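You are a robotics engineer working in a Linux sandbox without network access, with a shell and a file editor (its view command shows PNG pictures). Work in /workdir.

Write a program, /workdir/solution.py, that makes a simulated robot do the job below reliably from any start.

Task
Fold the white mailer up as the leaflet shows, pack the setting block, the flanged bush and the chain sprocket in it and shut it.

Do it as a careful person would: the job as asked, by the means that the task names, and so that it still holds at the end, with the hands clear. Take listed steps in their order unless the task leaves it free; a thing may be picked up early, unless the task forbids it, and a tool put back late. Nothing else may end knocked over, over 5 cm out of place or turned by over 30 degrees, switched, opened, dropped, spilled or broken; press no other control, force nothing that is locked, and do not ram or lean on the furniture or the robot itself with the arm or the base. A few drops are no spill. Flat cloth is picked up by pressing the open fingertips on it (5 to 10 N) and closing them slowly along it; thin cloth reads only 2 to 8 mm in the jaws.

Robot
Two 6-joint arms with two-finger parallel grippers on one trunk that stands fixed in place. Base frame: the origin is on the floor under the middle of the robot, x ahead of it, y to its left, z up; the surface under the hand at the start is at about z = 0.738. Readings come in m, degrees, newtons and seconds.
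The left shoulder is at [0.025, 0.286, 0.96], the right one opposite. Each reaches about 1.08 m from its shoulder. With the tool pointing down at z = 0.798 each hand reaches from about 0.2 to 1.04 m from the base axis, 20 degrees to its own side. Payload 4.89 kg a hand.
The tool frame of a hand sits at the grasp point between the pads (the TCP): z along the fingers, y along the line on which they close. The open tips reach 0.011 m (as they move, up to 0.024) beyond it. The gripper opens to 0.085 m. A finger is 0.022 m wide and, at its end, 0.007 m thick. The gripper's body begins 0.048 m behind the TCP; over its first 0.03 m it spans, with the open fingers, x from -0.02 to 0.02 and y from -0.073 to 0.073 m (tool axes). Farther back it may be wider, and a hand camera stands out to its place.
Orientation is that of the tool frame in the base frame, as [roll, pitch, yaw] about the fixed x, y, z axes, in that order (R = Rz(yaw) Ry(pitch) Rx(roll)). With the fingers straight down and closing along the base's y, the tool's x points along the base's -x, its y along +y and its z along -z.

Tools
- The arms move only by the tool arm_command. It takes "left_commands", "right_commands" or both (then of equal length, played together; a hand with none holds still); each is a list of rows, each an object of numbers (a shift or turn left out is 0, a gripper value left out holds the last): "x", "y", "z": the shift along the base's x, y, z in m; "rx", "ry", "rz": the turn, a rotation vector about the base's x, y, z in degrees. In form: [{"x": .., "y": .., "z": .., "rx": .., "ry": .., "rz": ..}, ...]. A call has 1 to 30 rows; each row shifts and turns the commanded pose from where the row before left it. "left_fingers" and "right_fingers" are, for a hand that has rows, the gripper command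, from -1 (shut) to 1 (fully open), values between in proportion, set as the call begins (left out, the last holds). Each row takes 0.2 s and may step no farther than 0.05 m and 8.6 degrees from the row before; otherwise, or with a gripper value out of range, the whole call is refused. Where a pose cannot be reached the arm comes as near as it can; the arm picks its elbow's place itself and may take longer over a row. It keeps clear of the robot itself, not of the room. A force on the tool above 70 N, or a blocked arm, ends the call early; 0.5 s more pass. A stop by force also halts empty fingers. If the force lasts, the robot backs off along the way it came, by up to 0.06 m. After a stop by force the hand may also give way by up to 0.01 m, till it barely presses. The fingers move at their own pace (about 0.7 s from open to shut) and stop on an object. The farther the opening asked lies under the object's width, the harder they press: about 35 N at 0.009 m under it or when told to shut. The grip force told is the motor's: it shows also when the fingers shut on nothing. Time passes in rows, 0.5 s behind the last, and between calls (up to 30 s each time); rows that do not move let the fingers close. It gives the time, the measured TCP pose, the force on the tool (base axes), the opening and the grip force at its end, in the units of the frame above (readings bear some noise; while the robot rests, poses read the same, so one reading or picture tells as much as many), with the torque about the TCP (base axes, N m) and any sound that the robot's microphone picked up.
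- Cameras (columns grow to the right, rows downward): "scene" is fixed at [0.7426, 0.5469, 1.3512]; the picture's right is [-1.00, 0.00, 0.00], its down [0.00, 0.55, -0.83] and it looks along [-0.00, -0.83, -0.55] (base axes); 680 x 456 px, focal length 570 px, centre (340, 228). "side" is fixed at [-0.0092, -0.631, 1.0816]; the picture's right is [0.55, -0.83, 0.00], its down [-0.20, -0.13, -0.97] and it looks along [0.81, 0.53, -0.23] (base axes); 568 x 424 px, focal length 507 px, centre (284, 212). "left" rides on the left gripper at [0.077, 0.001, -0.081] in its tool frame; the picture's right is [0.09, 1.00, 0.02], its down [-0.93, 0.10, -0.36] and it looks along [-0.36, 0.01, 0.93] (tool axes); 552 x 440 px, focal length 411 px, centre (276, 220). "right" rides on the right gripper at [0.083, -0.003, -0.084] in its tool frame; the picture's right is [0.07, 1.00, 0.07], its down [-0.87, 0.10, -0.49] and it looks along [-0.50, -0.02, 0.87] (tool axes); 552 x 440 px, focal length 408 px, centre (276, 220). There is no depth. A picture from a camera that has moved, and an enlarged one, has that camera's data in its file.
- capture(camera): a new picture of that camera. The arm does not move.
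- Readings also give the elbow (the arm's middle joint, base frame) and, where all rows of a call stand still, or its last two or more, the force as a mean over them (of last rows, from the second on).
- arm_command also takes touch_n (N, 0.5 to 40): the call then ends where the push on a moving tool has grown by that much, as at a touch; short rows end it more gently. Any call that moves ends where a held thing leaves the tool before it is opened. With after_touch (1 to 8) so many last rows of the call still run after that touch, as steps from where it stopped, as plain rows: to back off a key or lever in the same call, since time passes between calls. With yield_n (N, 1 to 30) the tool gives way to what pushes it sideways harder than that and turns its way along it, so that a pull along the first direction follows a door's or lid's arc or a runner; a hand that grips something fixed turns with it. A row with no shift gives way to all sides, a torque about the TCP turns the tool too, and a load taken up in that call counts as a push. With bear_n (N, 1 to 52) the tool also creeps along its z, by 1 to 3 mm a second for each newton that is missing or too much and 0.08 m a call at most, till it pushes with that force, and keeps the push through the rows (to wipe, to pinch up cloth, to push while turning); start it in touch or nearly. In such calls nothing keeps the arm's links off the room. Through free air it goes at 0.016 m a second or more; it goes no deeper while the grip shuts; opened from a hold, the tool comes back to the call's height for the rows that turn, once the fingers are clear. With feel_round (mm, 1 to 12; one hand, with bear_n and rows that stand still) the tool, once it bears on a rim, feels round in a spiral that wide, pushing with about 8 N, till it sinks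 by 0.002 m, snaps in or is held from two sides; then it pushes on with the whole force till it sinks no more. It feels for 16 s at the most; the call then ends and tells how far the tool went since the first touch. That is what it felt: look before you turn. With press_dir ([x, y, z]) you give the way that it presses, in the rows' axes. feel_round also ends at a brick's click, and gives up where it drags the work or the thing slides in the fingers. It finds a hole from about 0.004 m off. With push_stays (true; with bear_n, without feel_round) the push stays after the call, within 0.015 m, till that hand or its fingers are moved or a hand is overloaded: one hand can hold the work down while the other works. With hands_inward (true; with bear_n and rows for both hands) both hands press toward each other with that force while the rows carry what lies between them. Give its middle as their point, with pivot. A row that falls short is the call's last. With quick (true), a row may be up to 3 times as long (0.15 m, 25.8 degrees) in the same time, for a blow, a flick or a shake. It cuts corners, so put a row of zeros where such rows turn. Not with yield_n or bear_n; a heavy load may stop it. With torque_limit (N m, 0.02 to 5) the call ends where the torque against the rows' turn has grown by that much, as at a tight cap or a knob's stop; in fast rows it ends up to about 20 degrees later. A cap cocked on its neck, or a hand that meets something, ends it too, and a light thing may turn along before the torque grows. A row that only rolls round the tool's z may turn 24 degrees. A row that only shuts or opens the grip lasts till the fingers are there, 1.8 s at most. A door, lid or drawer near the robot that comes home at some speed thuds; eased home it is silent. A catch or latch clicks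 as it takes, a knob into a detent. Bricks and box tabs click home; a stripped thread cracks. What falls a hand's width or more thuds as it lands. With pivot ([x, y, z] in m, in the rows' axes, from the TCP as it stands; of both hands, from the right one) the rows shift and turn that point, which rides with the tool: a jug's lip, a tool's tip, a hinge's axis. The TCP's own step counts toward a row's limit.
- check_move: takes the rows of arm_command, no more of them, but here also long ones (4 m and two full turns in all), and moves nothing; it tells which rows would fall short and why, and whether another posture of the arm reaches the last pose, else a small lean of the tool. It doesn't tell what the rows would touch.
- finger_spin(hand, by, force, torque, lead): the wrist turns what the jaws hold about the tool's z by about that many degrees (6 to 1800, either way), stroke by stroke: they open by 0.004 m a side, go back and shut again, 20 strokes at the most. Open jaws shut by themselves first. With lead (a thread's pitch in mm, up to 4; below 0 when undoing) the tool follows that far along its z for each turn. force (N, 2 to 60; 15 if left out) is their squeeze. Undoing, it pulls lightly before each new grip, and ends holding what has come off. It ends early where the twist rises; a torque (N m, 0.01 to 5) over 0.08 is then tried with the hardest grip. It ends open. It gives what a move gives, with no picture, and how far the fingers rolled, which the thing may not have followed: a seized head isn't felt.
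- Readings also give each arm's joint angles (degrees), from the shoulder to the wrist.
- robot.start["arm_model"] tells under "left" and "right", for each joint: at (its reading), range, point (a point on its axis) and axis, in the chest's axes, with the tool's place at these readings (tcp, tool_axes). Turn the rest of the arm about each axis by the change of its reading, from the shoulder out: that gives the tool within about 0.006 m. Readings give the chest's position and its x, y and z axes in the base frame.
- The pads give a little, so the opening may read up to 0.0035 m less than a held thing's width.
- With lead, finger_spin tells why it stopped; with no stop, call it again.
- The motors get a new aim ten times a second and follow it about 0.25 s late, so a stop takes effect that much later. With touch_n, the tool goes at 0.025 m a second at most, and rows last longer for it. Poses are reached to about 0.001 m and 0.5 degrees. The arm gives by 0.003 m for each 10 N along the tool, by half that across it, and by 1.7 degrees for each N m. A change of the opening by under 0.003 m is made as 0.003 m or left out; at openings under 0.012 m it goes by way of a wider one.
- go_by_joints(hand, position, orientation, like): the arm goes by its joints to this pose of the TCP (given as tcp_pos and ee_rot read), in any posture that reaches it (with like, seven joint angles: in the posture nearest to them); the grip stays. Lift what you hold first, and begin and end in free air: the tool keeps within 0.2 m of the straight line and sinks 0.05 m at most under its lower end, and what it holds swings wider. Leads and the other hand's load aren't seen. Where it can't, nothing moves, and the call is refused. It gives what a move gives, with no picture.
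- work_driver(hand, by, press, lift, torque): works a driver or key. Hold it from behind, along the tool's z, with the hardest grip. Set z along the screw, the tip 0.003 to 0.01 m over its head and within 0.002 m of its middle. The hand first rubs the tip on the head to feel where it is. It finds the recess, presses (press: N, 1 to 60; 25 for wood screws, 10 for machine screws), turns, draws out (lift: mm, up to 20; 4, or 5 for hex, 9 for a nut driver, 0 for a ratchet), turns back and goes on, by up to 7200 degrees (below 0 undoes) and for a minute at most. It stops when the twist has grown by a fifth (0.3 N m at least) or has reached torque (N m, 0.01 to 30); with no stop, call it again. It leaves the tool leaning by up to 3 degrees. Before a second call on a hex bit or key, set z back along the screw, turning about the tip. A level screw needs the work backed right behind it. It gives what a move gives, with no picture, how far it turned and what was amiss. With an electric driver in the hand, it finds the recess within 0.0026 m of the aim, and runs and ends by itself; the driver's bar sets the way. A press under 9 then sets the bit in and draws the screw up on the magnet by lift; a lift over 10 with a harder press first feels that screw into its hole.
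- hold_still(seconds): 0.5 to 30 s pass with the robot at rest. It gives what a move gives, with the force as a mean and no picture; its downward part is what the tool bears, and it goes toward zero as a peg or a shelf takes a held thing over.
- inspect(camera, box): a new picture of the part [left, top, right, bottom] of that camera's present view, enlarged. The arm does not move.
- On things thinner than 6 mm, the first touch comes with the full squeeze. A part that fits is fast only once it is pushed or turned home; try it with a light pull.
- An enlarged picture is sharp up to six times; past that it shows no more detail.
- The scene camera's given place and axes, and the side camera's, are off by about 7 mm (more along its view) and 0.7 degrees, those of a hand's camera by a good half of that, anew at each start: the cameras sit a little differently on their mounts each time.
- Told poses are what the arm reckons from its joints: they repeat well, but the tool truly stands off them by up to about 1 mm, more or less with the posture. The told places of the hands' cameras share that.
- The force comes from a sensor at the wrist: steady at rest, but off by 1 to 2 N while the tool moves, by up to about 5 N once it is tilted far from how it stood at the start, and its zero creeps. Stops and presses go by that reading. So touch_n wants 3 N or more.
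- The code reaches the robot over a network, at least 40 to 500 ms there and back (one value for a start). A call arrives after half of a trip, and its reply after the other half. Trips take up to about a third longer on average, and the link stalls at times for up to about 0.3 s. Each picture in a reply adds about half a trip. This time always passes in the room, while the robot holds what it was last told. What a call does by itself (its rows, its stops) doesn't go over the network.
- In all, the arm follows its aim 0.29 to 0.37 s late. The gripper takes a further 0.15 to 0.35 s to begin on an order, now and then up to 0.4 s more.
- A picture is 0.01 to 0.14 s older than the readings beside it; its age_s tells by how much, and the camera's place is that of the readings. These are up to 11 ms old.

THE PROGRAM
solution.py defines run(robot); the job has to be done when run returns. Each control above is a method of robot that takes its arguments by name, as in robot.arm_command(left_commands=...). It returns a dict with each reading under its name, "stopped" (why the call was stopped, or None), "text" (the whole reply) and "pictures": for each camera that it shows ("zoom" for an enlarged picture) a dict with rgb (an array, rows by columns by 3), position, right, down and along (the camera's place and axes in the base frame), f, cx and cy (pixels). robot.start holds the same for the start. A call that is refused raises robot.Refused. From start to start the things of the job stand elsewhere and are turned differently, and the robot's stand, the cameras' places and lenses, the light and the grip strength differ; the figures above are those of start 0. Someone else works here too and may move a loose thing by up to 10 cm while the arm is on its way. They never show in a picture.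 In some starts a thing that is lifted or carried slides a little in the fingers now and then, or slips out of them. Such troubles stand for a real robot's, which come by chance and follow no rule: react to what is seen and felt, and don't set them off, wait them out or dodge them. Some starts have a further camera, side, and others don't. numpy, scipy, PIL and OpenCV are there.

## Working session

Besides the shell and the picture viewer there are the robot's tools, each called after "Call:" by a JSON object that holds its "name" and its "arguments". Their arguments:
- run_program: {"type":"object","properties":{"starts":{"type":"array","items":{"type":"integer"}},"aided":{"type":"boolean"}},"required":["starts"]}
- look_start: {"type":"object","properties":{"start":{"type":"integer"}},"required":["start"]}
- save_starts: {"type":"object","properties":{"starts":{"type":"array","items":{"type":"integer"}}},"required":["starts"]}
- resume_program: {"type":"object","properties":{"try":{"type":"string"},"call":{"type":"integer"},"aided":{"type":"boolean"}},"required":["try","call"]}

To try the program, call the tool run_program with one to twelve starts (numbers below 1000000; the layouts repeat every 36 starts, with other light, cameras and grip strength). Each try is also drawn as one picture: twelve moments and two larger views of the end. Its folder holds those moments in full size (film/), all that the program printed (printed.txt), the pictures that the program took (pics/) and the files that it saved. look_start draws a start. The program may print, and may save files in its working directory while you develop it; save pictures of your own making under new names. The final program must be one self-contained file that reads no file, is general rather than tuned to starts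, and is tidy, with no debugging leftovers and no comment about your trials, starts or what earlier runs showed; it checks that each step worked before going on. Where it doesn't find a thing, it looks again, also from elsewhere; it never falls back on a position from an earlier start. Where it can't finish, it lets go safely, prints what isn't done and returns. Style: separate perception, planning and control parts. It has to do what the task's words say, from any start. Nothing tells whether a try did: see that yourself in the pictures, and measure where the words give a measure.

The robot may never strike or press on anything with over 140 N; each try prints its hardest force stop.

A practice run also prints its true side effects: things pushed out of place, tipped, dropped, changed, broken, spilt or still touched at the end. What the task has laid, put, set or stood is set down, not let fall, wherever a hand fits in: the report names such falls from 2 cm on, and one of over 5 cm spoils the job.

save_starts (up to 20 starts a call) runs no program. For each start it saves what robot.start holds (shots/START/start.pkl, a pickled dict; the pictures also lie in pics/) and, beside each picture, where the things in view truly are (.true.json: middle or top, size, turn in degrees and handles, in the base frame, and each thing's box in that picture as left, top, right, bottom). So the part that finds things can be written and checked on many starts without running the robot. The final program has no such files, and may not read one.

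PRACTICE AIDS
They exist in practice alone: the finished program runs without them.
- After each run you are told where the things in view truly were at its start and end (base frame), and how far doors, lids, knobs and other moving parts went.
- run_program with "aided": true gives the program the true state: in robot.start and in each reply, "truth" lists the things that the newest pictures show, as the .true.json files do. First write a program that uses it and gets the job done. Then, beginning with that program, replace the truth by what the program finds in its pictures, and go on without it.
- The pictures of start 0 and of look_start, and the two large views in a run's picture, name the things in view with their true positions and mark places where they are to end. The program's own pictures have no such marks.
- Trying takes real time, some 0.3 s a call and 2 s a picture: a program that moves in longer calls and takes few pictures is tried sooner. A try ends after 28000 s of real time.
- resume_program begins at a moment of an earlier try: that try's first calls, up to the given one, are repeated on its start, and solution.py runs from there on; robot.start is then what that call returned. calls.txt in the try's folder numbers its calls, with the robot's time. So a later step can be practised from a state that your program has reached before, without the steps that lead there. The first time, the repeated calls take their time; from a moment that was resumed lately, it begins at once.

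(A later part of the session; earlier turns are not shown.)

```bash
cd /workdir && cat src/d_control.py src/b1_shapes.py src/z_debug.py
```

```text
# ======================================================================================
# Control
# ======================================================================================

class Rig:
    """The link to the robot: turns paths of poses into rows and keeps the latest readings."""

    def __init__(self, robot):
        self.robot = robot
        self.reading = robot.start
        self.sounds = ""
        self.left, self.right = Hand(self, "left", -1), Hand(self, "right", 1)
        self.hands = (self.left, self.right)

    def on(self, side):
        return self.right if side > 0 else self.left

    def call(self, control, **arguments):
        try:
            reply = getattr(self.robot, control)(**arguments)
        except self.robot.Refused as refusal:
            raise Trouble(f"{control} was refused: {refusal}") from refusal
        if "left_tcp_pos" in reply:
            self.reading = reply
        self.sounds += str(reply.get("heard") or "")
        return reply

    def wait(self, seconds):
        self.call("hold_still", seconds=seconds)

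    def move(self, paths, openings=None, step=30.0, turn_step=7.0, **options):
        """Lead the hands through their poses, in step; True if a touch ended the move.

        After a stop by force they feel their way on slowly, and give up if they meet anything.
        """
        hands = list(paths)
        rows, last = [], [hand.aim for hand in hands]
        for goal in zip(*paths.values()):
            goal = [rigid(p) for p in goal]
            spans = [np.linalg.norm(difference(a, b), axis=1) for a, b in zip(last, goal)]
            count = max(1, int(np.ceil(np.max(np.array(spans) / (step, turn_step)))))
            rows += [[between(a, b, (k + 1) / count) for a, b in zip(last, goal)]
                     for k in range(count)]
            last = goal
        for hand, opening in (openings or {}).items():
            options[hand.name + "_fingers"] = float(np.clip(opening / 42.5 - 1, -1, 1))
        for first in range(0, len(rows), 30):
            batch = rows[first:first + 30]
            commands = {hand.name + "_commands": [hand.row_to(row[k]) for row in batch]
                        for k, hand in enumerate(hands)}
            reply = self.call("arm_command", **commands, **options)
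            if not reply["stopped"] and "out of reach" not in reply["text"]:
                continue
            for hand in hands:
                hand.aim = hand.pose
            why = reply["stopped"] or "a pose is out of reach"
            if "left the tool" in why and any(hand.loaded for hand in hands):
                raise Slipped(why)
            if "force on the tool changed" in why:
                return True
            gaps = [np.linalg.norm(difference(hands[0].aim, row[0])) for row in batch]
            rest = dict(zip(hands, zip(*rows[first + int(np.argmin(gaps)):])))
            if "left the tool" in why:
                return self.move(rest, None, step, turn_step, **options)
            jolted = "passed its limit" in why and not {"touch_n", "bear_n"} & options.keys()
            if not jolted or self.move(rest, None, 4.0, 2.0, touch_n=40, **options):
                raise Trouble(why)
            break
        return False


class Hand:
    """One arm with its gripper and camera. `side` is -1 for the left one, 1 for the right."""

    def __init__(self, rig, name, side):
        self.rig, self.name, self.side = rig, name, side
        self.arm = Arm(rig.reading["arm_model"][name], rig.reading["chest position"])
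        self.aim = self.pose
        self.camera = Camera(inverse(self.pose) @ told_pose(rig.reading["pictures"][name]))
        self.loaded = False

    def read(self, what):
        return np.array(self.rig.reading[f"{self.name}_{what}"], float)

    @property
    def pose(self):
        axes = Rotation.from_euler("xyz", self.read("ee_rot"), degrees=True).as_matrix()
        return pose(axes, self.read("tcp_pos") * 1000) @ shift(0, 0, TIP)

    @property
    def opening(self):
        return float(self.read("gripper_width")) * 1000

    @property
    def joints(self):
        return self.read("joint angles")[Arm.MOVING]

    @property
    def other(self):
        return self.rig.on(-self.side)

    def row_to(self, goal):
        moved, turned = difference(backed(self.aim, TIP), backed(goal, TIP))
        self.aim = goal
        return dict(zip(("x", "y", "z", "rx", "ry", "rz"), map(float, [*moved / 1000, *turned])))

    def move(self, *poses, opening=None, **options):
        return self.rig.move({self: poses}, None if opening is None else {self: opening}, **options)

    def settle(self):
        """In free air, take out what the hand stands off its aim."""
        goal, self.aim = self.aim, self.pose
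        self.move(goal)

    def fly(self, goal, opening=None):
        """Go straight through free air, turning the way that the wrist's range allows."""
        goal, self.aim = rigid(goal), self.pose
        start, end = self.joints, self.arm.posture(goal)
        if end is None:
            raise Trouble(f"the {self.name} arm has no posture for a pose")
        shares = np.linspace(0, 1, int(np.abs(end - start).max() / 15) + 2)[1:-1]
        way = [pose(self.arm.forward(start + (end - start) * share)[0][:3, :3],
                    between(self.aim, goal, share)[:3, 3]) for share in shares]
        self.move(*way, goal, goal, opening=opening, step=45.0, turn_step=8.0)

    def travel(self, goal, floor, opening=None):
        """Fly up to the height `floor`, over to the goal and down to it."""
        for way in (self.pose, goal):
            if way[2, 3] < floor - 5:
                self.fly(self.arm.drawn_in(raised(way, floor - way[2, 3])))
        self.fly(goal, opening)

    def swing(self, goal, flipped):
        """Go by the joints, to the posture with the wrist flipped over or to the usual one."""
        goal = rigid(goal)
        posture = self.arm.posture(goal, flipped)
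        if posture is None:
            raise Trouble(f"the {self.name} arm has no posture for a pose")
        angles = Rotation.from_matrix(goal[:3, :3]).as_euler("xyz", degrees=True)
        self.rig.call("go_by_joints", hand=self.name, orientation=angles.tolist(),
                      position=(backed(goal, TIP)[:3, 3] / 1000).tolist(),
                      like=np.insert(posture, 2, 0.0).tolist())
        self.aim = self.pose

    def grip(self, opening):
        self.move(self.aim, opening=opening)
        return self.opening

    def press(self, force, rows=6):
        """Bear down with this force, and keep it while the other hand works."""
        self.move(*[self.aim] * rows, bear_n=force, press_dir=[0, 0, -1], push_stays=True)
        self.aim = self.pose

    def sink(self, depth, most_force):
        """Go down against a resistance under which the arm gives; returns how far it went."""
        top = self.pose[2, 3]
        for _ in range(20):
            left = depth - (top - self.pose[2, 3])
            if left < 0.7 or self.read("force")[2] > most_force:
                break
            self.move(*[raised(self.aim, -min(left / 2.2, 3.5))] * 2)
        self.move(raised(self.aim, self.pose[2, 3] - self.aim[2, 3] - 1))
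        return top - self.pose[2, 3]

    def lift(self, height):
        self.aim = self.pose
        self.move(raised(self.aim, height))

    def picture(self):
        picture = self.rig.call("capture", camera=self.name)["pictures"][self.name]
        hidden = [apply(self.pose, body) for body in finger_bodies(self.opening)]
        hidden += [apply(self.other.pose, body)
                   for body in finger_bodies(self.other.opening) + WRIST_BODIES]
        return View(picture, self.camera, hidden)

    def look(self, viewpoint):
        self.fly(viewpoint, 0)
        return self.picture()


# ======================================================================================
# Shapes of the mailer and of the hands
# ======================================================================================

CARD = 3.0
WALL_Y, EAR_X, SIDE_X, WING_X = 51.5, 80.0, 83.0, 72.0  # creases
LID_Z, LID_LENGTH = 51.0, 99.5


def mirrored(half):
    """The whole outline, from its right half."""
    return half + [(-x, y) for x, y in reversed(half) if x]


class Panel:
    """A piece of the flat blank between creases, hinged to its parent."""

    def __init__(self, parent, hinge, axis, outline):
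        self.parent, self.hinge, self.axis = parent, np.array([*hinge, CARD / 2]), axis
        self.outline = np.array(outline, float)
        if cv2.contourArea(self.outline.astype("f4"), True) < 0:
            self.outline = self.outline[::-1]
        points, outward = [], []
        for a, b in zip(self.outline, np.roll(self.outline, -1, 0)):
            count = max(1, round(np.linalg.norm(b - a) / 4))
            points += [a + (b - a) * (k + 0.5) / count for k in range(count)]
            outward += [unit([b[1] - a[1], a[0] - b[0]])] * count
        self.rim, self.outward = np.array(points), np.array(outward)


def cut_panels():
    panels = {
        "base": Panel(None, (0, 0), X, mirrored([(83, -51.5), (83, 51.5)])),
        "front": Panel("base", (0, -WALL_Y), -X, mirrored(
            [(0, -89.5), (5.5, -91), (9.5, -95), (11, -100.5), (80.5, -100.5), (80.5, -51.5)])),
        "back": Panel("base", (0, WALL_Y), X, mirrored([(80.5, 51.5), (80.5, 101)])),
        "lid": Panel("back", (0, 101), X, mirrored([(73, 101), (73, 200.5)])),
        "flap": Panel("lid", (0, 200.5), X, mirrored(
            [(67.5, 200.5), (67.5, 221), (66, 229), (61, 236.5), (54, 241.3), (46, 243)])),
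    }
    ear = [(80.5, 54.8), (123.5, 54.8), (127.5, 58.8), (127.5, 82.3), (102.5, 96.5), (80.5, 98.5)]
    wing = [(73, 103.3), (78.5, 104.3), (85, 107.8), (92, 114), (99, 122.5), (105.5, 133),
            (112, 145.3), (112, 179.5), (73, 193.3)]
    for side in (-1, 1):
        for name, parent, hinge, outline in (
                ("front ear", "front", EAR_X, [(x, -y) for x, y in ear]),
                ("back ear", "back", EAR_X, ear),
                ("wing", "lid", WING_X, wing),
                ("outer", "base", SIDE_X, [(83, -53), (133, -53), (133, 53), (83, 53)]),
                ("top", ("outer", side), 133, [(133, -49), (139, -49), (139, 49), (133, 49)]),
                ("inner", ("top", side), 139, [(139, -49), (186.3, -46), (186.3, -10), (189.3, -8),
                                               (189.3, 8), (186.3, 10), (186.3, 46), (139, 49)])):
            panels[name, side] = Panel(parent, (side * hinge, 0), -side * Y,
                                       np.array(outline) * (side, 1))
    return panels


def within(outline, points):
    """How deep each point lies inside an outline; negative outside."""
    contour = np.asarray(outline, "f4")
    return np.array([cv2.pointPolygonTest(contour, (float(p[0]), float(p[1])), True)
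                     for p in points])


PANELS = cut_panels()
CUT_EDGES = {name: np.max([within(other.outline, panel.rim + 0.8 * panel.outward)
                           for other in PANELS.values()], 0) < 0 for name, panel in PANELS.items()}
BLANK = np.array(mirrored(
    [(0, -89.5), (11, -100.5), (80.5, -100.5), (102.5, -96.5), (127.5, -82.3), (127.5, -53),
     (186.3, -46), (189.3, 0), (186.3, 46), (127.5, 53), (127.5, 82.3), (102.5, 96.5), (73, 102),
     (92, 114), (112, 145.3), (112, 179.5), (73, 193.3), (67.5, 221), (61, 236.5), (46, 243)]))


def panel_frames(frame, folds):
    """Each panel's pose, for the mailer's frame and the angles of its creases."""
    frames = {None: frame}
    for name, panel in PANELS.items():
        frames[name] = frames[panel.parent]
        if folds.get(name):
            frames[name] = frames[name] @ turn(panel.axis, folds[name], panel.hinge)
    return frames


def corners(xs, ys, zs):
    return np.array(list(itertools.product(xs, ys, zs)), float)


def finger_bodies(opening):
    """Convex pieces that hold the fingers, as points in the hand's frame."""
    face, tip = opening / 2, tip_level(opening)
    pad = corners((-11, 11), (face, face + 9), (tip, tip - 38))
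    joint = corners((-14, 14), (face, face + 31), (tip - 44, tip - 58))
    link = np.vstack([joint, corners((-20, 20), (0, 70), (-88, -100))])
    pieces = [pad, np.vstack([pad * (1, 1, 0) + (0, 0, tip - 22), joint]), link]
    return [piece * (1, side, 1) for side in (-1, 1) for piece in pieces]


WRIST_BODIES = [corners((-38, 38), (-38, 38), (-75, -310)),
                corners((-55, 100), (-22, 22), (-104, -145))]




import pickle, traceback, sys, io, zlib, base64
RESUME={}; PEEK=(); PEEKCAMS=('scene',)
np.set_printoptions(precision=1,suppress=True,linewidth=200)
_run=run
_short=lambda n: n if isinstance(n,str) else 'lr'[n[1]>0]+n[0].replace('front ','f').replace('back ','b')
def _tname(n):
    if isinstance(n,str): return 'white mailer '+{'front':'front wall','back':'back wall','flap':'tuck flap'}.get(n,n)
    return 'white mailer '+('left ','right ')[n[1]>0]+{'wing':'lid wing','outer':'outer wall','inner':'inner wall','top':'wall top'}.get(n[0],n[0])
class _P(pickle.Pickler):
    def persistent_id(self,o):
        if o is self.robot: return 'robot'
        if isinstance(o,type) and globals().get(o.__name__) is o: return o.__name__
class _U(pickle.Unpickler):
    def persistent_load(self,k): return self.robot if k=='robot' else globals()[k]
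def run(robot):
    out=[]; log=open('log.txt','w'); S={}
    def L(*a): print(*a,file=log,flush=True)
    call=Rig.call; n=[0]
    def call2(self,control,**a):
        r=call(self,control,**a); n[0]+=1; S['r']=r
        if control!='capture':
            who=[f.name for f in traceback.extract_stack() if f.name in vars(Job)][-1:]
            job=S.get('job'); F=job.mailer.frame if job and job.mailer else np.eye(4)
            hs=[h for h in self.hands if h.name+'_commands' in a or a.get('hand')==h.name]
            extra=[l[:170] for l in r['text'].split('\n') if not l.startswith(('left_','right_','chest','time_s','left joints','right joints','stops so far'))]
            L('  ',n[0],r['time_s'],*who,*[k for k in ('bear_n','touch_n','like') if k in a],*[f"{h.name[0]} {apply(inverse(F),h.pose[:3,3])} e{F[:3,:3].T@(h.pose-h.aim)[:3,3]} F{F[:3,:3].T@h.read('force')} w{h.opening:.1f}" for h in hs],*(['!!']+extra if extra else []))
            if who and who[0] in PEEK: peek()
        return r
    def peek():
        T={}
        for c in PEEKCAMS:
            n[0]+=1; T.update({t['name']:t for t in robot.capture(camera=c).get('truth') or []})
        L('      ',*[f"{_short(k)}={T[_tname(k)]['now']:.1f}" for k in PANELS if k!='base' and _tname(k) in T and abs(T[_tname(k)]['now'])>2],*[T[k][q] for k in T if k=='white mailer' for q in ('centre','yaw')])
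    globals().update(peek=peek,L=L)
    Rig.call=call2
    pic=Hand.picture
    def pic2(self):
        v=pic(self); r=S['r']
        out.append(dict(tag=[f.name for f in traceback.extract_stack() if f.name in vars(Job)],call=n[0],hand=self.name,pic=r['pictures'][self.name],poses={k.name:(k.pose,k.opening) for k in self.rig.hands},truth=r.get('truth'),mount=self.camera.mount,error=self.camera.error,wood=self.camera.wood)); v.o=out[-1]
        return v
    Hand.picture=pic2
    def report(job,names,T):
        m=job.mailer; s=f"#{len(out)-1} call {n[0]} agr {m.agreement:.2f} {m.frame[:3,3]} {yaw_of(m.frame):.1f}"
        if 'white mailer' in T:
            fr=panel_frames(m.frame,m.folds)
            E=[apply(m.frame,(0,0,1.5))-np.array(T['white mailer']['centre'])*1000]+[apply(m.frame,PANELS[k].hinge)-np.array(T[_tname(k)]['pivot'])*1000 for k in ('front','back',('outer',1),('outer',-1)) if _tname(k) in T]
            s+=f" err {m.frame[:3,:3].T@np.mean(E,0)} {wrap(yaw_of(m.frame)-T['white mailer']['yaw']):.1f}"
        L('SEE',s,*[f"{_short(k)}={m.folds[k]:.0f}"+(f"/{T[_tname(k)]['now']:.0f}" if _tname(k) in T else '') for k in names])
    obs=Job.observe
    def obs2(self,hand,vp,creases=(),cases=({},),**k):
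        g=(self.mailer.frame,dict(self.mailer.folds),creases,cases); i=len(out)
        try: obs(self,hand,vp,creases,cases,**k)
        except Trouble as t:
            if 'not seen' not in str(t) or not out[-1]['truth']: raise
            L('NOT SEEN')
        finally:
            for o in out[i:]: o['guess']=g
        for o in out[i:]: o['fit']=(self.mailer.frame,dict(self.mailer.folds))
        T={t['name']:t for o in out[i:] for t in o['truth'] or []}; report(self,creases,T); m=self.mailer
        if 'white mailer' in T:
            c=np.array(T['white mailer']['centre'])*1000
            if np.linalg.norm((c-m.frame[:3,3])[:2])>3.5: L('FIXED place'); m.frame=level(*c[:2],m.frame[2,3],T['white mailer']['yaw'])
            for q in creases:
                if _tname(q) in T and abs(T[_tname(q)]['now']-m.folds[q])>10: L('FIXED',q); m.folds[q]=T[_tname(q)]['now']
        return m.folds
    Job.observe=obs2
    cal=Job.calibrate
    def cal2(self,views,*a):
        r=cal(self,views,*a)
        if r: report(self,(),{t['name']:t for v in views for t in v.o['truth'] or []})
        L('CAL',r,*[np.round(h.camera.error,2).tolist() for h in self.hands],self.mailer and round(np.linalg.norm(self.mailer.frame[:3,0]),4)); return r
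    Job.calibrate=cal2
    find=Part.find
    def find2(self,views,*a,**k):
        r=find(self,views,*a,**k); T={t['name']:t for v in views for t in v.o['truth'] or []}
        L('PART',f'#{len(out)-1}',self.name,r,round(self.score,2),*([self.place,round(yaw_of(self.frame)),self.size] if r else []),*(['err',self.place[:2]-np.array(T[self.name]['centre'][:2])*1000] if r and self.name in T else [])); return r
    Part.find=find2
    st=Job.steps
    def st2(self):
        S['job']=self
        def wrapstep(f):
            def g():
                L('STEP',f.__name__,'call',n[0])
                b=io.BytesIO(); p=_P(b); p.robot=robot; keep=self.rig.reading; self.rig.reading={k:v for k,v in keep.items() if k not in('pictures','truth')}; p.dump((self.__dict__,f.__name__,n[0])); self.rig.reading=keep
                open(f'state_{f.__name__}_{n[0]}.txt','wb').write(base64.b64encode(zlib.compress(b.getvalue())))
                try: f()
                except Trouble: L(traceback.format_exc()); print('at call',n[0],[x.name for x in traceback.extract_tb(sys.exc_info()[2]) if x.name in vars(Job)]); raise
            return g
        todo=st(self); names=[f.__name__ for a,f in todo]
        return [(a,wrapstep(f)) for a,f in todo[names.index(S.get('first',names[0])):names.index(globals().get('LAST') or names[-1])+1]]
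    if RESUME:
        def init2(self,robot):
            u=_U(io.BytesIO(zlib.decompress(base64.b64decode(RESUME)))); u.robot=robot
            self.__dict__,S['first'],n[0]=u.load(); S['first']=globals().get('FIRST') or S['first']; n[0]=globals().get('CALL') or n[0]
        Job.__init__=init2
    Job.steps=st2
    try: _run(robot)
    finally:
        pickle.dump(out,open('views.pkl','wb'))
        if S['job'].bench: L('BENCH',S['job'].bench.frame[:3,3],round(yaw_of(S['job'].bench.frame)+90,1))
def adopt(job,x,y,yaw,**folds):
    job.rig.reading=job.rig.robot.start
    for h in job.hands: h.aim=h.pose
    m=job.mailer; m.frame=level(x,y,m.frame[2,3],yaw)@inverse(rigid(m.frame))@m.frame
    m.folds.update({k:folds[_short(k)] for k in PANELS if _short(k) in folds})
```

```bash
cd /workdir && grep -n 'tuck\|press_lid\|shut\|observe' runs/060_start68/log.txt | tail -80 | cut -c1-260; ls runs/060_start68
```

```text
481:   507 1146.9 tuck l [-112.1  121.   101.4] e[ 0.3  0.  -0.2] F[-1.6 -1.3 -2.2] w0.0
482:   508 1148.8 tuck l [-12.4  76.8  32.1] e[-0.4 -0.1  0.3] F[-1.7 -1.1 -2. ] w0.0
483:   509 1149.8 tuck l [-12.3  62.3  32.2] e[-0.3  0.5  0.3] F[-1.8 -0.7 -2. ] w0.0
484:   510 1153.2 tuck r [  0.4  67.6 233.4] e[ 0.4 -0.4 -0.7] F[ 0.4 -0.8  0.2] w0.0
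485:   511 1154.5 tuck r [ -0.5  68.3 195.6] e[-0.5  0.2  0. ] F[-0.  -0.2  0.6] w38.0
486:   512 1161.2 tuck r [ -0.7 -34.8  58.1] e[-0.8 -0.   1.1] F[0. 0. 0.] w38.0
487:   513 1162.8 tuck r [ -0.7 -34.5 157.1] e[ 0.1  0.3 -0.6] F[0.3 0.  0. ] w38.0
488:   514 1165.7 tuck l [-111.6  120.9  101.8] e[ 0.8 -0.1  0.2] F[-1.4 -1.2 -2.3] w0.0
490:   516 1171.0 observe r [ 85.3   6.1 291.2] e[0.9 0.5 0.4] F[-0.3 -0.9  0.6] w0.0
491:   518 1174.0 observe r [145.6 -88.1 220.9] e[-0.4 -1.2 -0. ] F[-0.8 -0.8  0.7] w0.0
492:   520 1177.4 observe r [  17.  -136.9  233.8] e[-0.1  0.2 -0.9] F[0.7 0.1 0.1] w0.0
494:   522 1192.2 tuck l [-113.9  121.1  102.5] e[-1.6  0.2  0.9] F[-1.4 -1.  -2.3] w0.0
495:   523 1194.1 tuck l [-11.4  76.6  31.6] e[ 0.5 -0.2 -0.3] F[-2.1 -1.1 -2.5] w0.0
496:   524 1195.1 tuck l [-11.6  62.3  32.1] e[0.3 0.5 0.2] F[-1.2  1.8 -2. ] w0.0
497:   525 1198.7 tuck r [  0.3  67.2 234.1] e[0.3 0.8 0. ] F[ 0.1 -0.2  0.4] w0.0
498:   526 1199.9 tuck r [ -0.2  65.8 195.8] e[-0.2 -0.6  0.4] F[0.6 0.3 0.9] w38.0
499:   527 1206.6 tuck r [ -0.6 -35.3  57.3] e[-0.6 -0.6  0.3] F[0.5 0.3 0.4] w38.0
500:   528 1208.2 tuck r [ -0.6 -35.1 157.6] e[0.  0.2 0.7] F[ 0.3 -0.1 -0.2] w38.0
501:   529 1210.3 tuck l [-112.3  121.   101.7] e[0.1 0.1 0. ] F[-1.4 -1.2 -2.6] w0.0
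503:   531 1215.6 observe r [ 85.1   5.5 290.4] e[ 0.7 -0.1 -0.4] F[-0.3 -0.1  0.2] w0.0
504:   533 1218.6 observe r [146.  -87.4 220.7] e[-0.1 -0.5 -0.3] F[-0.2 -1.   1.3] w0.0
505:   535 1222.0 observe r [  16.6 -136.5  235.1] e[-0.5  0.6  0.5] F[0.7 0.5 0.2] w0.0
507:   537 1236.5 tuck l [-112.8  121.   101.9] e[-0.5  0.1  0.2] F[-1.4 -1.3 -2.3] w0.0
508:   538 1238.4 tuck l [-11.7  76.8  31.7] e[ 0.3 -0.  -0.2] F[-1.7 -0.8 -2. ] w0.0
509:   539 1239.5 tuck l [-11.2  62.1  32.1] e[0.8 0.2 0.2] F[-1.2  1.3 -1.7] w0.0
510:   540 1242.9 tuck r [ -0.2  66.3 233.7] e[-0.2 -0.1 -0.4] F[ 0.5 -0.4  0.2] w0.0
511:   541 1244.8 tuck r [  0.6  66.2 195.7] e[ 0.6 -0.2  0.4] F[ 0.1 -0.2  0.4] w38.0
512:   542 1251.5 tuck r [  0.2 -35.2  57.1] e[ 0.2 -0.4  0.1] F[ 0.1 -0.   0.6] w38.0
513:   543 1253.1 tuck r [  0.2 -34.7 156.3] e[ 0.   0.4 -0.4] F[-0.1  0.1  0. ] w38.0
514:   544 1256.0 tuck l [-111.4  120.9  101.2] e[ 1.  -0.  -0.5] F[-1.7 -0.8 -1.9] w0.0
516:   546 1261.3 observe r [ 84.5   5.9 291.2] e[0.1 0.4 0.5] F[ 0.1 -0.5  0.1] w0.0
517:   548 1264.3 observe r [145.7 -87.2 221.1] e[-0.3 -0.2  0.1] F[-0.9 -0.9  1. ] w0.0
518:   550 1267.8 observe r [  17.3 -137.   234.2] e[ 0.3  0.  -0.5] F[ 0.8 -0.3  0. ] w0.0
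520:   552 1282.9 tuck l [-112.6  121.2  102.4] e[-0.2  0.3  0.7] F[-1.7 -1.  -2.2] w0.0
521:   553 1284.8 tuck l [-12.5  76.8  32.5] e[-0.5 -0.   0.6] F[-1.6 -1.2 -2. ] w0.0
522:   554 1285.9 tuck l [-12.4  62.4  32.2] e[-0.4  0.6  0.3] F[-1.3  1.9 -1.1] w0.0
523:   555 1289.3 tuck r [  0.4  66.8 234.2] e[0.4 0.2 0.1] F[ 0.1 -0.4  0.3] w0.0
524:   556 1290.6 tuck r [ -0.1  66.4 195.4] e[-0.1 -0.1  0.2] F[ 0.5 -0.1  0.3] w38.0
525:   557 1297.2 tuck r [  0.1 -35.   56.8] e[ 0.1 -0.2 -0.2] F[0.2 0.2 0.3] w38.0
526:   558 1298.9 tuck r [ -0.2 -35.1 156.2] e[-0.3 -0.1 -0.2] F[ 0.3 -0.1  0. ] w38.0
527:   559 1300.9 tuck l [-113.9  120.9  102.1] e[-1.5 -0.1  0.4] F[-1.3 -1.  -2.2] w0.0
529:   561 1306.2 observe r [ 85.3   6.  291.3] e[0.9 0.4 0.5] F[-0.4 -0.3  0.4] w0.0
530:   563 1309.2 observe r [145.6 -87.5 220.9] e[-0.5 -0.6 -0. ] F[-0.4 -0.4  0.9] w0.0
531:   565 1312.6 observe r [  17.5 -137.2  234.5] e[ 0.4 -0.2 -0.2] F[0.2 0.4 0.2] w0.0
533:   567 1327.0 tuck l [-112.4  121.   101.2] e[-0.1  0.1 -0.5] F[-1.8 -0.9 -1.9] w0.0
534:   568 1328.9 tuck l [-12.3  76.   32.1] e[-0.3 -0.9  0.2] F[-1.8 -0.8 -2.2] w0.0
535:   569 1329.9 tuck l [-12.2  61.9  31.9] e[-0.3  0.   0. ] F[-1.7  0.8 -2. ] w0.0
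536:   570 1333.4 tuck r [ -0.4  68.4 233.4] e[-0.4  0.4 -0.7] F[-0.1 -0.5  0.8] w0.0
537:   571 1334.6 tuck r [  0.5  67.4 195.3] e[ 0.5 -0.6  0.4] F[0.1 0.2 0.7] w38.0
538:   572 1341.3 tuck r [  0.1 -35.3  57.8] e[ 0.1 -0.6  0.8] F[ 0.5 -0.1  0.6] w38.0
539:   573 1342.9 tuck r [  0.4 -35.  157.4] e[0.3 0.3 0. ] F[-0.  -0.1  0.5] w38.0
540:   574 1344.9 tuck l [-112.6  121.1  102. ] e[-0.2  0.2  0.3] F[-1.8 -1.  -2. ] w0.0
542:   576 1350.3 observe r [ 84.6   5.6 290.7] e[ 0.2  0.  -0.1] F[-0.1 -0.4  0.4] w0.0
543:   578 1353.3 observe r [146.1 -87.  221.6] e[ 0.  -0.1  0.6] F[-0.8 -0.8  1.1] w0.0
544:   580 1356.7 observe r [  16.6 -136.5  233.9] e[-0.4  0.5 -0.8] F[ 0.5 -0.4 -0.2] w0.0
546:   582 1371.0 tuck l [-112.5  120.3  101.6] e[-0.1 -0.7 -0.1] F[-2.5 -0.9 -2. ] w0.0
547:   583 1372.9 tuck l [-11.9  77.1  31.5] e[ 0.   0.3 -0.4] F[-2.2 -0.6 -1.7] w0.0
548:   584 1373.9 tuck l [-12.3  62.9  31.6] e[-0.3  1.1 -0.3] F[-1.7 -0.5 -1.9] w0.0
549:   585 1377.4 tuck r [  0.1  67.5 233.6] e[ 0.1  0.1 -0.5] F[ 0.2 -0.4  0.4] w0.0
550:   586 1379.3 tuck r [  0.   67.4 194.7] e[ 0.1 -0.1 -0. ] F[ 0.4 -0.2  0.8] w38.0
551:   587 1386.0 tuck r [ -0.2 -35.1  57. ] e[-0.2 -0.3 -0. ] F[ 0.3 -0.2  1. ] w38.0
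552:   588 1387.6 tuck r [ -0.4 -35.  156.7] e[-0.1  0.1  0.1] F[-0.  -0.5  0.2] w38.0
553:   589 1389.7 tuck l [-112.9  121.5  101.9] e[-0.5  0.6  0.2] F[-1.6 -1.  -2.2] w0.0
555:   591 1395.0 observe r [ 84.2   5.3 291.1] e[-0.2 -0.3  0.4] F[ 0.1 -0.3  0.3] w0.0
556:   593 1398.0 observe r [146.6 -86.6 221. ] e[0.5 0.3 0. ] F[-0.7 -1.   1.6] w0.0
557:   595 1401.4 observe r [  16.8 -136.8  234.1] e[-0.3  0.3 -0.6] F[ 0.4 -0.1  0.7] w0.0
559:   597 1415.0 tuck l [-112.2  120.5  101.4] e[ 0.1 -0.5 -0.3] F[-2.2 -1.1 -2.4] w0.0
560:   598 1416.9 tuck l [-12.   77.   32.1] e[-0.   0.1  0.3] F[-1.6 -0.6 -2.1] w0.0
561:   599 1417.9 tuck l [-11.7  62.5  32.2] e[0.2 0.7 0.4] F[-1.4  0.6 -2.7] w0.0
562:   600 1421.4 tuck r [ -0.2  67.7 234.2] e[-0.2  0.3  0.1] F[ 0.6 -0.5  0.6] w0.0
563:   601 1423.3 tuck r [  0.3  66.9 194.6] e[ 0.3 -0.5 -0.1] F[-0.4 -0.3  0.7] w38.0
564:   602 1429.9 tuck r [  0.1 -34.6  57. ] e[ 0.1  0.1 -0. ] F[-0.  -0.5  1.1] w38.0
565:   603 1431.6 tuck r [ -0.1 -35.  156.4] e[-0.2 -0.3 -0.2] F[ 0.  -0.4 -0.1] w38.0
566:   604 1434.5 tuck l [-112.   121.2  101.9] e[0.4 0.2 0.2] F[-1.5 -0.9 -1.8] w0.0
568:   606 1439.8 observe r [ 85.3   5.8 290.9] e[0.8 0.2 0.1] F[-0.3 -0.9  0.8] w0.0
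569:   608 1442.8 observe r [145.2 -86.9 221.1] e[-0.9 -0.   0.2] F[-0.9 -1.2  1.4] w0.0
570:   610 1446.3 observe r [  17.1 -137.1  234.2] e[ 0.1 -0.  -0.5] F[ 0.5 -0.1  0.7] w0.0
576:  File "solution.py", line 1953, in shut
577:    raise Trouble("the lid does not stay shut")
578:<run_path>.Trouble: the lid does not stay shut
calls.txt
film
film.png
log.txt
pics
printed.txt
solution.py
state_fold_all_ears_201.txt
state_fold_lid_edges_434.txt
state_pack_359.txt
state_raise_walls_154.txt
state_roll_sides_257.txt
state_shut_491.txt
state_slide_blank_37.txt
state_survey_0.txt
state_turn_to_front_191.txt
views.pkl
```

```bash
cd /workdir && grep -n 'SEE\|STEP' runs/060_start68/log.txt | tail -24 | cut -c1-200; cat src/b2_vision.py; cat w/raw.py w/ov.py w/t9.py
```

```text
246:STEP roll_sides call 257
253:SEE #52 call 265 agr 0.97 [634.9   2.  745.7] -79.9 front=82 back=77
264:SEE #54 call 277 agr 0.95 [637.3   3.  745.7] -79.7 front=89 back=87
296:SEE #56 call 310 agr 0.96 [637.6   3.2 745.7] -79.6 front=89 back=89
310:SEE #58 call 325 agr 0.91 [637.5   3.1 745.7] -79.8 front=89 back=89
333:SEE #60 call 349 agr 0.98 [637.4   2.8 745.7] -79.9 front=89 back=89
344:STEP pack call 359
348:SEE #62 call 364 agr 0.94 [700.8  14.9 745.7] -79.7 front=89 back=89 lid=-0
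372:SEE #67 call 389 agr 0.99 [699.6  17.4 745.7] -80.4 front=88 back=90 lid=-1
396:SEE #72 call 414 agr 0.93 [699.7  17.6 745.7] -80.0 front=89 back=89 lid=-0
417:STEP fold_lid_edges call 434
422:SEE #78 call 441 agr 0.94 [699.8  17.2 745.7] -80.4 lid=0 flap=-0 lwing=2 rwing=0
436:SEE #81 call 457 agr 0.95 [699.4  16.9 745.7] -80.0 lid=1 flap=46 lwing=2 rwing=0
451:SEE #84 call 474 agr 0.94 [699.6  16.5 745.7] -80.0 lid=1 flap=45 lwing=95 rwing=0
466:SEE #87 call 491 agr 0.96 [701.   17.1 745.7] -79.8 lid=2 flap=43 lwing=95 rwing=91
467:STEP shut call 491
480:SEE #90 call 506 agr 0.79 [700.3  16.8 745.7] -79.1 lid=3 flap=44 lwing=95 rwing=94
493:SEE #93 call 521 agr 0.75 [700.3  16.9 745.7] -79.2 lid=5 flap=42 lwing=95 rwing=94
506:SEE #96 call 536 agr 0.75 [699.6  16.5 745.7] -79.0 lid=5 flap=42 lwing=95 rwing=94
519:SEE #99 call 551 agr 0.75 [699.   16.6 745.7] -78.7 lid=5 flap=41 lwing=95 rwing=93
532:SEE #102 call 566 agr 0.75 [698.3  16.7 745.7] -78.4 lid=5 flap=38 lwing=95 rwing=93
545:SEE #105 call 581 agr 0.74 [697.5  16.7 745.7] -78.0 lid=6 flap=36 lwing=95 rwing=94
558:SEE #108 call 596 agr 0.77 [697.4  16.7 745.7] -78.0 lid=6 flap=36 lwing=95 rwing=94
571:SEE #111 call 611 agr 0.78 [696.9  16.7 745.7] -77.8 lid=6 flap=36 lwing=95 rwing=93
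# ======================================================================================
# Perception
# ======================================================================================

def told_pose(picture):
    axes = np.stack([picture["right"], picture["down"], picture["along"]], 1)
    return pose(Rotation.from_matrix(axes).as_matrix(), np.array(picture["position"]) * 1000)


def blur(image, sigma):
    return cv2.GaussianBlur(np.asarray(image, "f4"), (0, 0), sigma)


def sample(image, pixels):
    pixels = np.clip(pixels, -9, 9999).astype("f4")
    return cv2.remap(image, pixels[..., 0], pixels[..., 1], cv2.INTER_LINEAR)


class Camera:
    """A hand camera. Its `error` is a shift, a turn, and the pixels by which white card glares."""

    def __init__(self, mount):
        self.mount, self.error, self.wood = mount, np.zeros(7), None


class View:
    """A picture with the place it was taken from; `bodies` hide what lies behind them."""

    def __init__(self, picture, camera, bodies):
        self.camera, self.told = camera, told_pose(picture)
        self.focus, self.centre = picture["f"], np.array([picture["cx"], picture["cy"]]) - 0.5
        self.rgb = np.asarray(picture["rgb"], "f4")
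        self.whiteness = blur(self.rgb @ (-0.5, 0.5, 0.5), 0.7)  # about nil for wood in any light
        self.shades = np.log(blur(self.rgb, 0.7) + 10)
        hidden = np.zeros(self.rgb.shape[:2], "u1")
        for body in bodies:
            ahead = body[apply(inverse(self.lens()), body)[:, 2] > 8]
            if len(ahead) > 2:
                cv2.fillConvexPoly(hidden, cv2.convexHull(self.project(ahead).astype("i4")), 1)
        self.clear = 1 - cv2.dilate(hidden, np.ones((31, 31), "u1")).astype("f4")

    def lens(self, error=None):
        error = self.camera.error if error is None else error
        return self.told @ pose(rotation(error[3:6]), error[:3])

    @property
    def eye(self):
        return self.lens()[:3, 3]

    def pixel_size(self, point):
        return np.linalg.norm(point - self.told[:3, 3]) / self.focus

    def project(self, points, error=None):
        seen = apply(inverse(self.lens(error)), points)
        return seen[..., :2] / np.maximum(seen[..., 2:], 1.0) * self.focus + self.centre


class Chart:
    """A raster over a rectangle of the floor plan, in the base's axes."""

    def __init__(self, low, high, cell):
        self.low, self.cell = np.array(low, float), cell
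        self.places = np.stack(np.meshgrid(np.arange(low[0], high[0], cell),
                                           np.arange(low[1], high[1], cell)), -1)
        self.shape = self.places.shape[:2]

    def pixels(self, points):
        return (np.asarray(points)[..., :2] - self.low) / self.cell

    def fill(self, outline):
        corners_16th = np.round(self.pixels(outline) * 16).astype("i4")
        return cv2.fillPoly(np.zeros(self.shape, "u1"), [corners_16th], 1, shift=4)

    def mosaic(self, views, z, feature):
        """The mean over the views of feature(view, shades, seen) on the plane at height z."""
        total, weight = 0.0, 0.0
        for view in views:
            pixels = view.project(at_height(self.places, z))
            seen = (sample(view.clear, pixels) > 0.99).astype("f4")
            values = np.atleast_3d(feature(view, sample(view.shades, pixels), seen))
            seen = cv2.erode(seen, np.ones((5, 5), "u1"))[..., None]
            total, weight = total + values * seen, weight + seen
        return (total / np.maximum(weight, 1)).astype("f4"), weight[..., 0] > 0


class Region:
    """An area on a chart. Called with points, it tells how deep in it they lie."""

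    def __init__(self, chart, mask):
        inside, outside = (cv2.distanceTransform(part.astype("u1"), cv2.DIST_L2, 5)
                           for part in (mask > 0, mask == 0))
        self.chart, self.depth = chart, chart.cell * (inside - outside)

    def __call__(self, points):
        pixels = self.chart.pixels(points)
        found = sample(self.depth + 999, pixels[(None,) * (3 - pixels.ndim)]) - 999
        return found.reshape(pixels.shape[:-1])


def contrast(image, seen, sigma):
    return image - blur(image * seen, sigma) / np.maximum(blur(seen, sigma), 1e-3)


def correlate(image, kernel):
    return cv2.filter2D(image, -1, kernel.astype("f4"), borderType=cv2.BORDER_CONSTANT)


def peak(chart, score):
    row, column = np.unravel_index(np.argmax(score), score.shape)
    return (float(score[row, column]), *chart.places[row, column])


# ---- the mailer ----------------------------------------------------------------------

EDGE_TOLERANCE = 2.5


class Mailer:
    """Where the mailer is, how far its creases are folded, and how well pictures bear that out.

    `misfits` tells, in tolerances, how far each point of its edges is from an edge in a picture.
    """

    def __init__(self, frame, folds=(), misfits=()):
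        self.frame, self.folds = frame, dict(folds)
        self.agreement = np.sum(np.less(misfits, 1)) / max(len(misfits), 40)
        self.evidence = np.sum(1 - 2 * np.minimum(misfits, 1))


def find_blank(views, z):
    """The rough frame of the flat blank: its outline is matched at every place and turn."""
    chart, patch = Chart((300, -900), (1300, 900), 4.0), Chart((-280, -280), (281, 281), 4.0)
    image, _ = chart.mosaic(views, z + CARD, lambda view, shades, seen: np.clip(
        contrast(shades[..., 2], seen, 3), -0.3, 0.3))
    found = []
    for yaw in range(0, 360, 3):
        shape = patch.fill(apply(turn(Z, yaw), at_height(BLANK, 0)))
        found.append((*peak(chart, correlate(image, blur(shape, 1) - blur(shape, 3))), yaw))
    _, x, y, yaw = max(found)
    return level(x, y, z, yaw)


def panel_edges(name, eye, fold):
    """The panel's cut edges, and its crease where that bounds it to the eye.

    Each comes as points, their outward ways and their tangents, in the panel's frame.
    """
    panel = PANELS[name]
    outward = at_height(panel.outward, 0)
    along = np.cross(Z, outward)
    points = at_height(panel.rim, CARD if eye[2] > CARD / 2 else 0)
    keep = CUT_EDGES[name] & (np.abs(unit(eye - points)[:, 2]) > 0.25)
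    crease = at_height(panel.rim, CARD / 2)
    normals = unit(np.cross(along, eye - crease))
    normals *= np.sign(np.sum(normals * outward, 1, keepdims=True))
    c, s = cos_sin(fold)
    bounding = (~CUT_EDGES[name] & (np.sum(normals * (c * outward + s * Z), 1) < -0.1) & (fold > 30)
                & (np.linalg.norm(np.cross(crease - panel.hinge, panel.axis), axis=1) < 1.2))
    crease += outward * np.sum((panel.hinge - crease) * outward, 1, keepdims=True)
    points[bounding], outward[bounding] = (crease + normals * CARD / 2)[bounding], normals[bounding]
    return np.stack([points, outward, along])[:, keep | bounding], bounding[keep | bounding]


class Edges:
    """Where card ends in a view of the mailer.

    An edge with other card behind it (`on_card`) is also where that card ends, the other way round.
    """

    def __init__(self, view, frame, folds):
        frames, self.of_panel, on_card = panel_frames(frame, folds), {}, []
        eyes = {name: apply(inverse(frames[name]), view.eye) for name in PANELS}
        for name, panel in PANELS.items():
            edges, on_crease = panel_edges(name, eyes[name], folds.get(name, 0.0))
            hidden, backed_up = np.zeros((2, len(on_crease)), bool)
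            for other in PANELS.keys() - {name}:
                start, eye = apply(inverse(frames[other]) @ frames[name], edges[0]), eyes[other]
                share = (CARD / 2 - start[:, 2]) / (eye[2] - start[:, 2] + 1e-9)
                depth = within(PANELS[other].outline, start + share[:, None] * (eye - start))
                depth[on_crease & (other == panel.parent)] = -np.inf
                hidden |= (depth > -3) & (share > 0) & (share < 1)
                backed_up |= (depth > 0) & (share < 0)
            twofold = backed_up & ~hidden
            points, outward, along = edges[:, twofold]
            thick = (np.sum(outward * (eyes[name] - points), 1) > 0) & ~on_crease[twofold]
            points[thick, 2] = CARD - points[thick, 2]
            self.of_panel[name] = np.hstack([edges[:, ~hidden], [points, -outward, along]])
            on_card += [backed_up[~hidden], np.ones(len(points), bool)]
        self.on_card = np.concatenate(on_card)

    def points(self, frames, out=0.0, ahead=0.0):
        return np.vstack([apply(frames[name], points + out * outward + ahead * along)
                          for name, (points, outward, along) in self.of_panel.items()])


def edge_offsets(view, pixels, normals, on_card, reach):
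    """How far along each normal the card ends, whether that counts, and whether it is distinct.

    The card is whiter than what lies behind it; against other card an edge need not show.
    """
    offsets = np.arange(-np.ceil(reach) - 1.5, np.ceil(reach) + 1.6, 0.5)
    line = pixels[:, None] + offsets[None, :, None] * normals[:, None]
    across = normals[:, None, ::-1] * (1.2, -1.2)
    profile = sum(sample(view.whiteness, line + k * across) for k in (-1, 0, 1)) / 3
    fall, offsets = profile[:, :-4] - profile[:, 4:], offsets[2:-2]
    best = 1 + np.argmax((fall * np.exp(-0.5 * (offsets / reach) ** 2))[:, 1:-1], 1)
    rows = np.arange(len(best))
    before, top, after = (fall[rows, best + k] for k in (-1, 0, 1))
    fine = np.clip(0.5 * (after - before) / np.maximum(2 * top - before - after, 1e-3), -1, 1)
    distinct = top > 2 + np.where(on_card, 0.07, 0.12) * profile[rows, best]
    counts = (sample(view.clear, line).min(1) > 0.99) & (distinct | ~on_card)
    return offsets[best] + 0.5 * fine, counts, distinct


def fit_mailer(views, guess, doubts, reaches=(8, 5, 3, 2, 1.5, 1.5)):
    """Move the mailer's model onto the card's edges in the views.

    `doubts` names what may change and by about how much: "x", "y", "z", "yaw", "size" (percent),
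    a crease, or (camera, k) for the k-th entry of a camera's error.
    """
    keys, spread = list(doubts), np.array(list(doubts.values()), float)

    def unpack(values):
        change = dict(zip(keys, values))
        x, y, z, yaw, size = (change.get(key, 0.0) for key in ("x", "y", "z", "yaw", "size"))
        frame = guess.frame @ level(x, y, z, yaw) @ pose(np.eye(3) * (1 + size / 100), (0, 0, 0))
        folds = {name: guess.folds.get(name, 0.0) + change.get(name, 0.0) for name in PANELS}
        errors = {view.camera: view.camera.error + [change.get((view.camera, k), 0.0)
                                                    for k in range(7)] for view in views}
        return frame, folds, errors

    def draw(values, rims, out=0.0, ahead=0.0):
        frame, folds, errors = unpack(values)
        frames = panel_frames(frame, folds)
        drawn = []
        for view, edges in zip(views, rims):
            error = errors[view.camera]
            grown = out + error[6] * view.pixel_size(frame[:3, 3])
            drawn.append(view.project(edges.points(frames, grown, ahead), error))
        return drawn

    def measure(values, reach):
        frame, folds, _ = unpack(values)
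        rims = [Edges(view, frame, folds) for view in views]
        drawn = draw(values, rims), draw(values, rims, ahead=1), draw(values, rims, out=1)
        found = []
        for view, edges, here, ahead, out in zip(views, rims, *drawn):
            normals = unit((ahead - here)[:, ::-1] * (1, -1))
            normals *= np.sign(np.sum(normals * (out - here), 1, keepdims=True))
            span = max(2.0, reach / view.pixel_size(frame[:3, 3]))
            found.append([here, normals, np.full(len(here), span),
                          *edge_offsets(view, here, normals, edges.on_card, span)])
        return (rims, *map(np.concatenate, zip(*found)))

    values = np.zeros(len(keys))
    for reach in reaches:
        rims, pixels, normals, span, offsets, seen, distinct = measure(values, reach)
        jacobian = np.stack([np.sum((np.vstack(draw(values + nudge, rims)) - pixels) * normals, 1)
                             for nudge in np.eye(len(keys)) * 0.01], 1) / 0.01
        change = np.zeros(len(keys))
        for tolerance in (1.0, 0.6, 0.4, 0.25, 0.2, 0.2):
            misfit = offsets - jacobian @ change
            weight = 0.3 * (seen & distinct) / (1 + (misfit / (tolerance * span)) ** 2) ** 1.5
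            change = np.linalg.solve((jacobian.T * weight) @ jacobian + np.diag(spread ** -2),
                                     (jacobian.T * weight) @ offsets - values / spread ** 2)
        values = values + change
    *_, span, offsets, seen, distinct = measure(values, EDGE_TOLERANCE)
    frame, folds, errors = unpack(values)
    for camera, error in errors.items():
        camera.error = error
    return Mailer(frame, folds, np.where(distinct, np.abs(offsets) / span, 1)[seen])


def search_mailer(views, guess, reach, yaw_reach):
    """The mailer as guessed, slid and turned to where its edges suit the views best."""
    frames = panel_frames(guess.frame, guess.folds)
    turns = [turn(Z, yaw, guess.frame[:3, 3]) for yaw in steps(-yaw_reach, yaw_reach, 2)]
    offsets = corners(steps(-reach, reach, 3), steps(-reach, reach, 3), [0])
    scores = np.zeros((len(turns), len(offsets)))
    for view in views:
        edges = Edges(view, guess.frame, guess.folds)
        points, beyond = (edges.points(frames, out)[~edges.on_card][::2] for out in (0, 1))
        sigma = 2.5 / view.pixel_size(guess.frame[:3, 3])
        image = blur(np.log(np.maximum(view.whiteness, 0) + 10), sigma)
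        slopes = np.stack(np.gradient(image)[::-1], 2) * sigma
        slopes *= view.clear[..., None] / (np.linalg.norm(slopes, axis=2, keepdims=True) + 0.1)
        for score, turned in zip(scores, turns):
            rim = apply(turned, points)
            normals = unit(view.project(apply(turned, beyond)) - view.project(rim))
            pixels = view.project(rim + offsets[:, None])
            score -= np.sum(sample(slopes.astype("f4"), pixels) * normals, (1, 2))
    best_turn, best_offset = np.unravel_index(np.argmax(scores), scores.shape)
    return Mailer(shift(*offsets[best_offset]) @ turns[best_turn] @ guess.frame, guess.folds)


def lowered_lid_angle(views, mailer):
    """The lid's angle at which the print on it lines up in the views."""
    face = at_height(Chart((-60, 110), (60, 190), 0.7).places, CARD / 2)

    def likeness(angle):
        points = apply(panel_frames(mailer.frame, {**mailer.folds, "lid": angle})["lid"], face)
        prints = [sample(view.shades[..., 1], view.project(points)) for view in views]
        return np.linalg.norm(sum(unit((blur(p, 1.5) - blur(p, 6)).ravel()) for p in prints))

    return max(steps(55, 100, 0.5), key=likeness)


import sys,glob,pickle,cv2,numpy as np
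ims=[]
for a in sys.argv[1:]:
    r,i=a.split(':'); D=pickle.load(open(glob.glob('runs/'+r+'*')[0]+'/views.pkl','rb'))
    ims+=[np.asarray(D[int(j)]['pic']['rgb'])[:,:,::-1].astype('u1') for j in i.split(',')]
nc=min(len(ims),3 if len(ims)!=4 else 2)
while len(ims)%nc: ims.append(ims[0]*0)
cv2.imwrite('w/a.png',np.vstack([np.hstack(ims[i:i+nc]) for i in range(0,len(ims),nc)]))
exec(open('/workdir/w/off.py').read())
d=glob.glob('runs/'+sys.argv[1]+'*')[0]; V,cams,T=load(d); ims=[]
for a in sys.argv[2:]:
    v=V[int(a)]; v.camera.error=v.o['error']; f=v.o.get('fit') or v.o.get('guess')
    ims.append(overlay(v,Mailer(*f[:2]),1.5) if f else cv2.resize(v.rgb[:,:,::-1].astype('u1'),None,fx=1.5,fy=1.5))
sheet(ims,min(2,len(ims)))
# offline refit, summary per stage
exec(open('/workdir/w/off.py').read())
z=open('src/z_debug.py').read(); exec(z[z.index('_short='):z.index('class _P')])
import os
from multiprocessing import Pool
cv2.setNumThreads(1)
def one(d):
    V,cams,T=load(d); G={}; out=[]
    for i,v in enumerate(V):
        if 'guess' in v.o and v.o['guess'][2]: G.setdefault(id(v.o['guess']),[]).append(v); v.i=i
    for vs in G.values():
        vs=vs[:2]; v=vs[0]; v.camera.error=v.o['error']; F,folds,creases,cases=v.o['guess']
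        R=sorted([fit_mailer(vs,search_mailer(vs,Mailer(F,{**folds,**c}),9,4),{"x": 8, "y": 8, "yaw": 4,**{n:8 for n in creases}}) for c in cases],key=lambda m:-m.evidence); m=R[0]
        T={t['name']:t for v in vs for t in v.o['truth'] or []}; e={}
        if 'white mailer' in T:
            E=[apply(m.frame,(0,0,1.5))-np.array(T['white mailer']['centre'])*1000]+[apply(m.frame,PANELS[k].hinge)-np.array(T[_tname(k)]['pivot'])*1000 for k in ('front','back',('outer',1),('outer',-1)) if _tname(k) in T]
            e['x'],e['y'],_=m.frame[:3,:3].T@np.mean(E,0); e['yaw']=wrap(yaw_of(m.frame)-T['white mailer']['yaw'])
        for k in creases:
            if _tname(k) in T: n=k if isinstance(k,str) else k[0][-4:]; x=m.folds[k]-T[_tname(k)]['now']; e[n]=max(e.get(n,0),x,key=abs)
        bad=[]
        for dx,dy in ((22,0),(-45,0),(0,22),(0,-40))[:4*('BAD' in os.environ)]:
            b=fit_mailer(vs,search_mailer(vs,Mailer(m.frame@shift(dx,dy,0),m.folds),9,4),{"x": 8, "y": 8, "yaw": 4,**{n:8 for n in creases}})
            if np.linalg.norm((b.frame-m.frame)[:3,3])>3: bad.append(b.agreement)
        out.append((v.tag[0],d[5:]+':%d'%v.i,m.agreement,e,max(bad,default=0),min([m.evidence-r.evidence for r in R[1:] if max(abs(r.folds[k]-m.folds[k]) for k in PANELS)>20],default=999)))
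    return out
if __name__=='__main__':
    with Pool(2) as p: R=sum(p.map(one,[d for pat in sys.argv[1:] for d in sorted(glob.glob('runs/'+pat+'*'))],1),[])
    for st in dict.fromkeys(r[0] for r in R):
        Q=[r for r in R if r[0]==st]; w=min(Q,key=lambda r:r[2])
        print(f"{st:15s} n{len(Q)} agr {np.mean([r[2] for r in Q]):.2f} min {w[2]:.2f} {w[1]} bad {max(r[4] for r in Q):.2f} margin {min(r[5] for r in Q):.0f}",*[f"{k} {np.sqrt(np.mean(np.square(x))):.1f}/{max(x,key=abs):.1f}" for k in dict.fromkeys(k for r in Q for k in r[3]) for x in [[r[3][k] for r in Q if k in r[3]]]])
```

```bash
cd /workdir && cat w/off.py; python w/ov.py 060_start68 88 89 90 91; for d in runs/059* runs/060*; do echo $d $(sed -n '/STEP shut/,$p' $d/log.txt | grep SEE | sed 's/.*agr \([0-9.]*\).*lid=\([-0-9]*\) flap=\([-0-9]*\).*/\1:\2,\3/'); done
```

```text
import glob,pickle,sys,time
src=''.join(open(f).read() for f in sorted(glob.glob('/workdir/src/[abc]*.py')) if 'b0' not in f)
exec(compile(src,'src','exec'))
np.set_printoptions(precision=2,suppress=True,linewidth=170)
def load(d,name='views.pkl'):
    D=pickle.load(open(d+'/'+name,'rb')); cams={}; V=[]
    for o in D:
        h=o['hand']; k='left' if h=='right' else 'right'
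        c=cams.setdefault(h,Camera(o['mount']))
        P,w=o['poses'][h]; Q,w2=o['poses'][k]
        v=View(o['pic'],c,[apply(P,b) for b in finger_bodies(w)]+[apply(Q,b) for b in finger_bodies(w2)+WRIST_BODIES]); v.o=o; v.tag=o['tag']; V.append(v)
    return V,cams,{t['name']:t for o in D for t in o['truth'] or []}
def overlay(v,m,k=2):
    im=cv2.resize((v.rgb*(0.6+0.4*v.clear[...,None]))[:,:,::-1].astype('u1'),None,fx=k,fy=k,interpolation=cv2.INTER_CUBIC)
    fr=panel_frames(m.frame,m.folds)
    if 1:
        for u in v.project(Edges(v,m.frame,m.folds).points(fr)): cv2.circle(im,tuple(int(x) for x in np.clip(np.round((u+.5)*k-.5),-9,9999)),1,(0,0,255),-1)
    return im
def sheet(ims,nc,f='/workdir/w/a.png'):
    ims=list(ims)
    while len(ims)%nc: ims.append(ims[0]*0)
    cv2.imwrite(f,np.vstack([np.hstack(ims[i:i+nc]) for i in range(0,len(ims),nc)]))
runs/059_start49 0.78:82,80 0.82:92,89
runs/059_start50 0.88:80,97 0.84:90,89
runs/059_start51 0.93:80,96 0.87:90,89
runs/059_start52
runs/059_start53 0.92:82,95 0.87:92,89
runs/059_start54 0.90:81,82 0.87:92,82
runs/059_start55 0.94:81,95 0.86:92,89
runs/059_start56 0.94:82,96 0.90:91,89
runs/059_start57 0.87:81,81 0.92:92,89
runs/059_start58
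runs/059_start59 0.93:82,94 0.88:93,89
runs/059_start60 0.92:82,82 0.92:92,82
runs/060_start52 0.87:82,81 0.87:92,89
runs/060_start61 0.89:82,82 0.87:91,89
runs/060_start62 0.91:82,82 0.87:92,89
runs/060_start63 0.89:82,81 0.88:92,82
runs/060_start64 0.92:82,82 0.89:92,89
runs/060_start65 0.91:83,82 0.92:93,82
runs/060_start66 0.90:82,82 0.87:92,89
runs/060_start67 0.80:83,81 0.85:92,89
runs/060_start68 0.79:3,44 0.75:5,42 0.75:5,42 0.75:5,41 0.75:5,38 0.74:6,36 0.77:6,36 0.78:6,36
runs/060_start69 0.89:82,81 0.90:92,83
runs/060_start70 0.88:83,81 0.89:92,89
runs/060_start71 0.83:83,82 0.84:92,82
```

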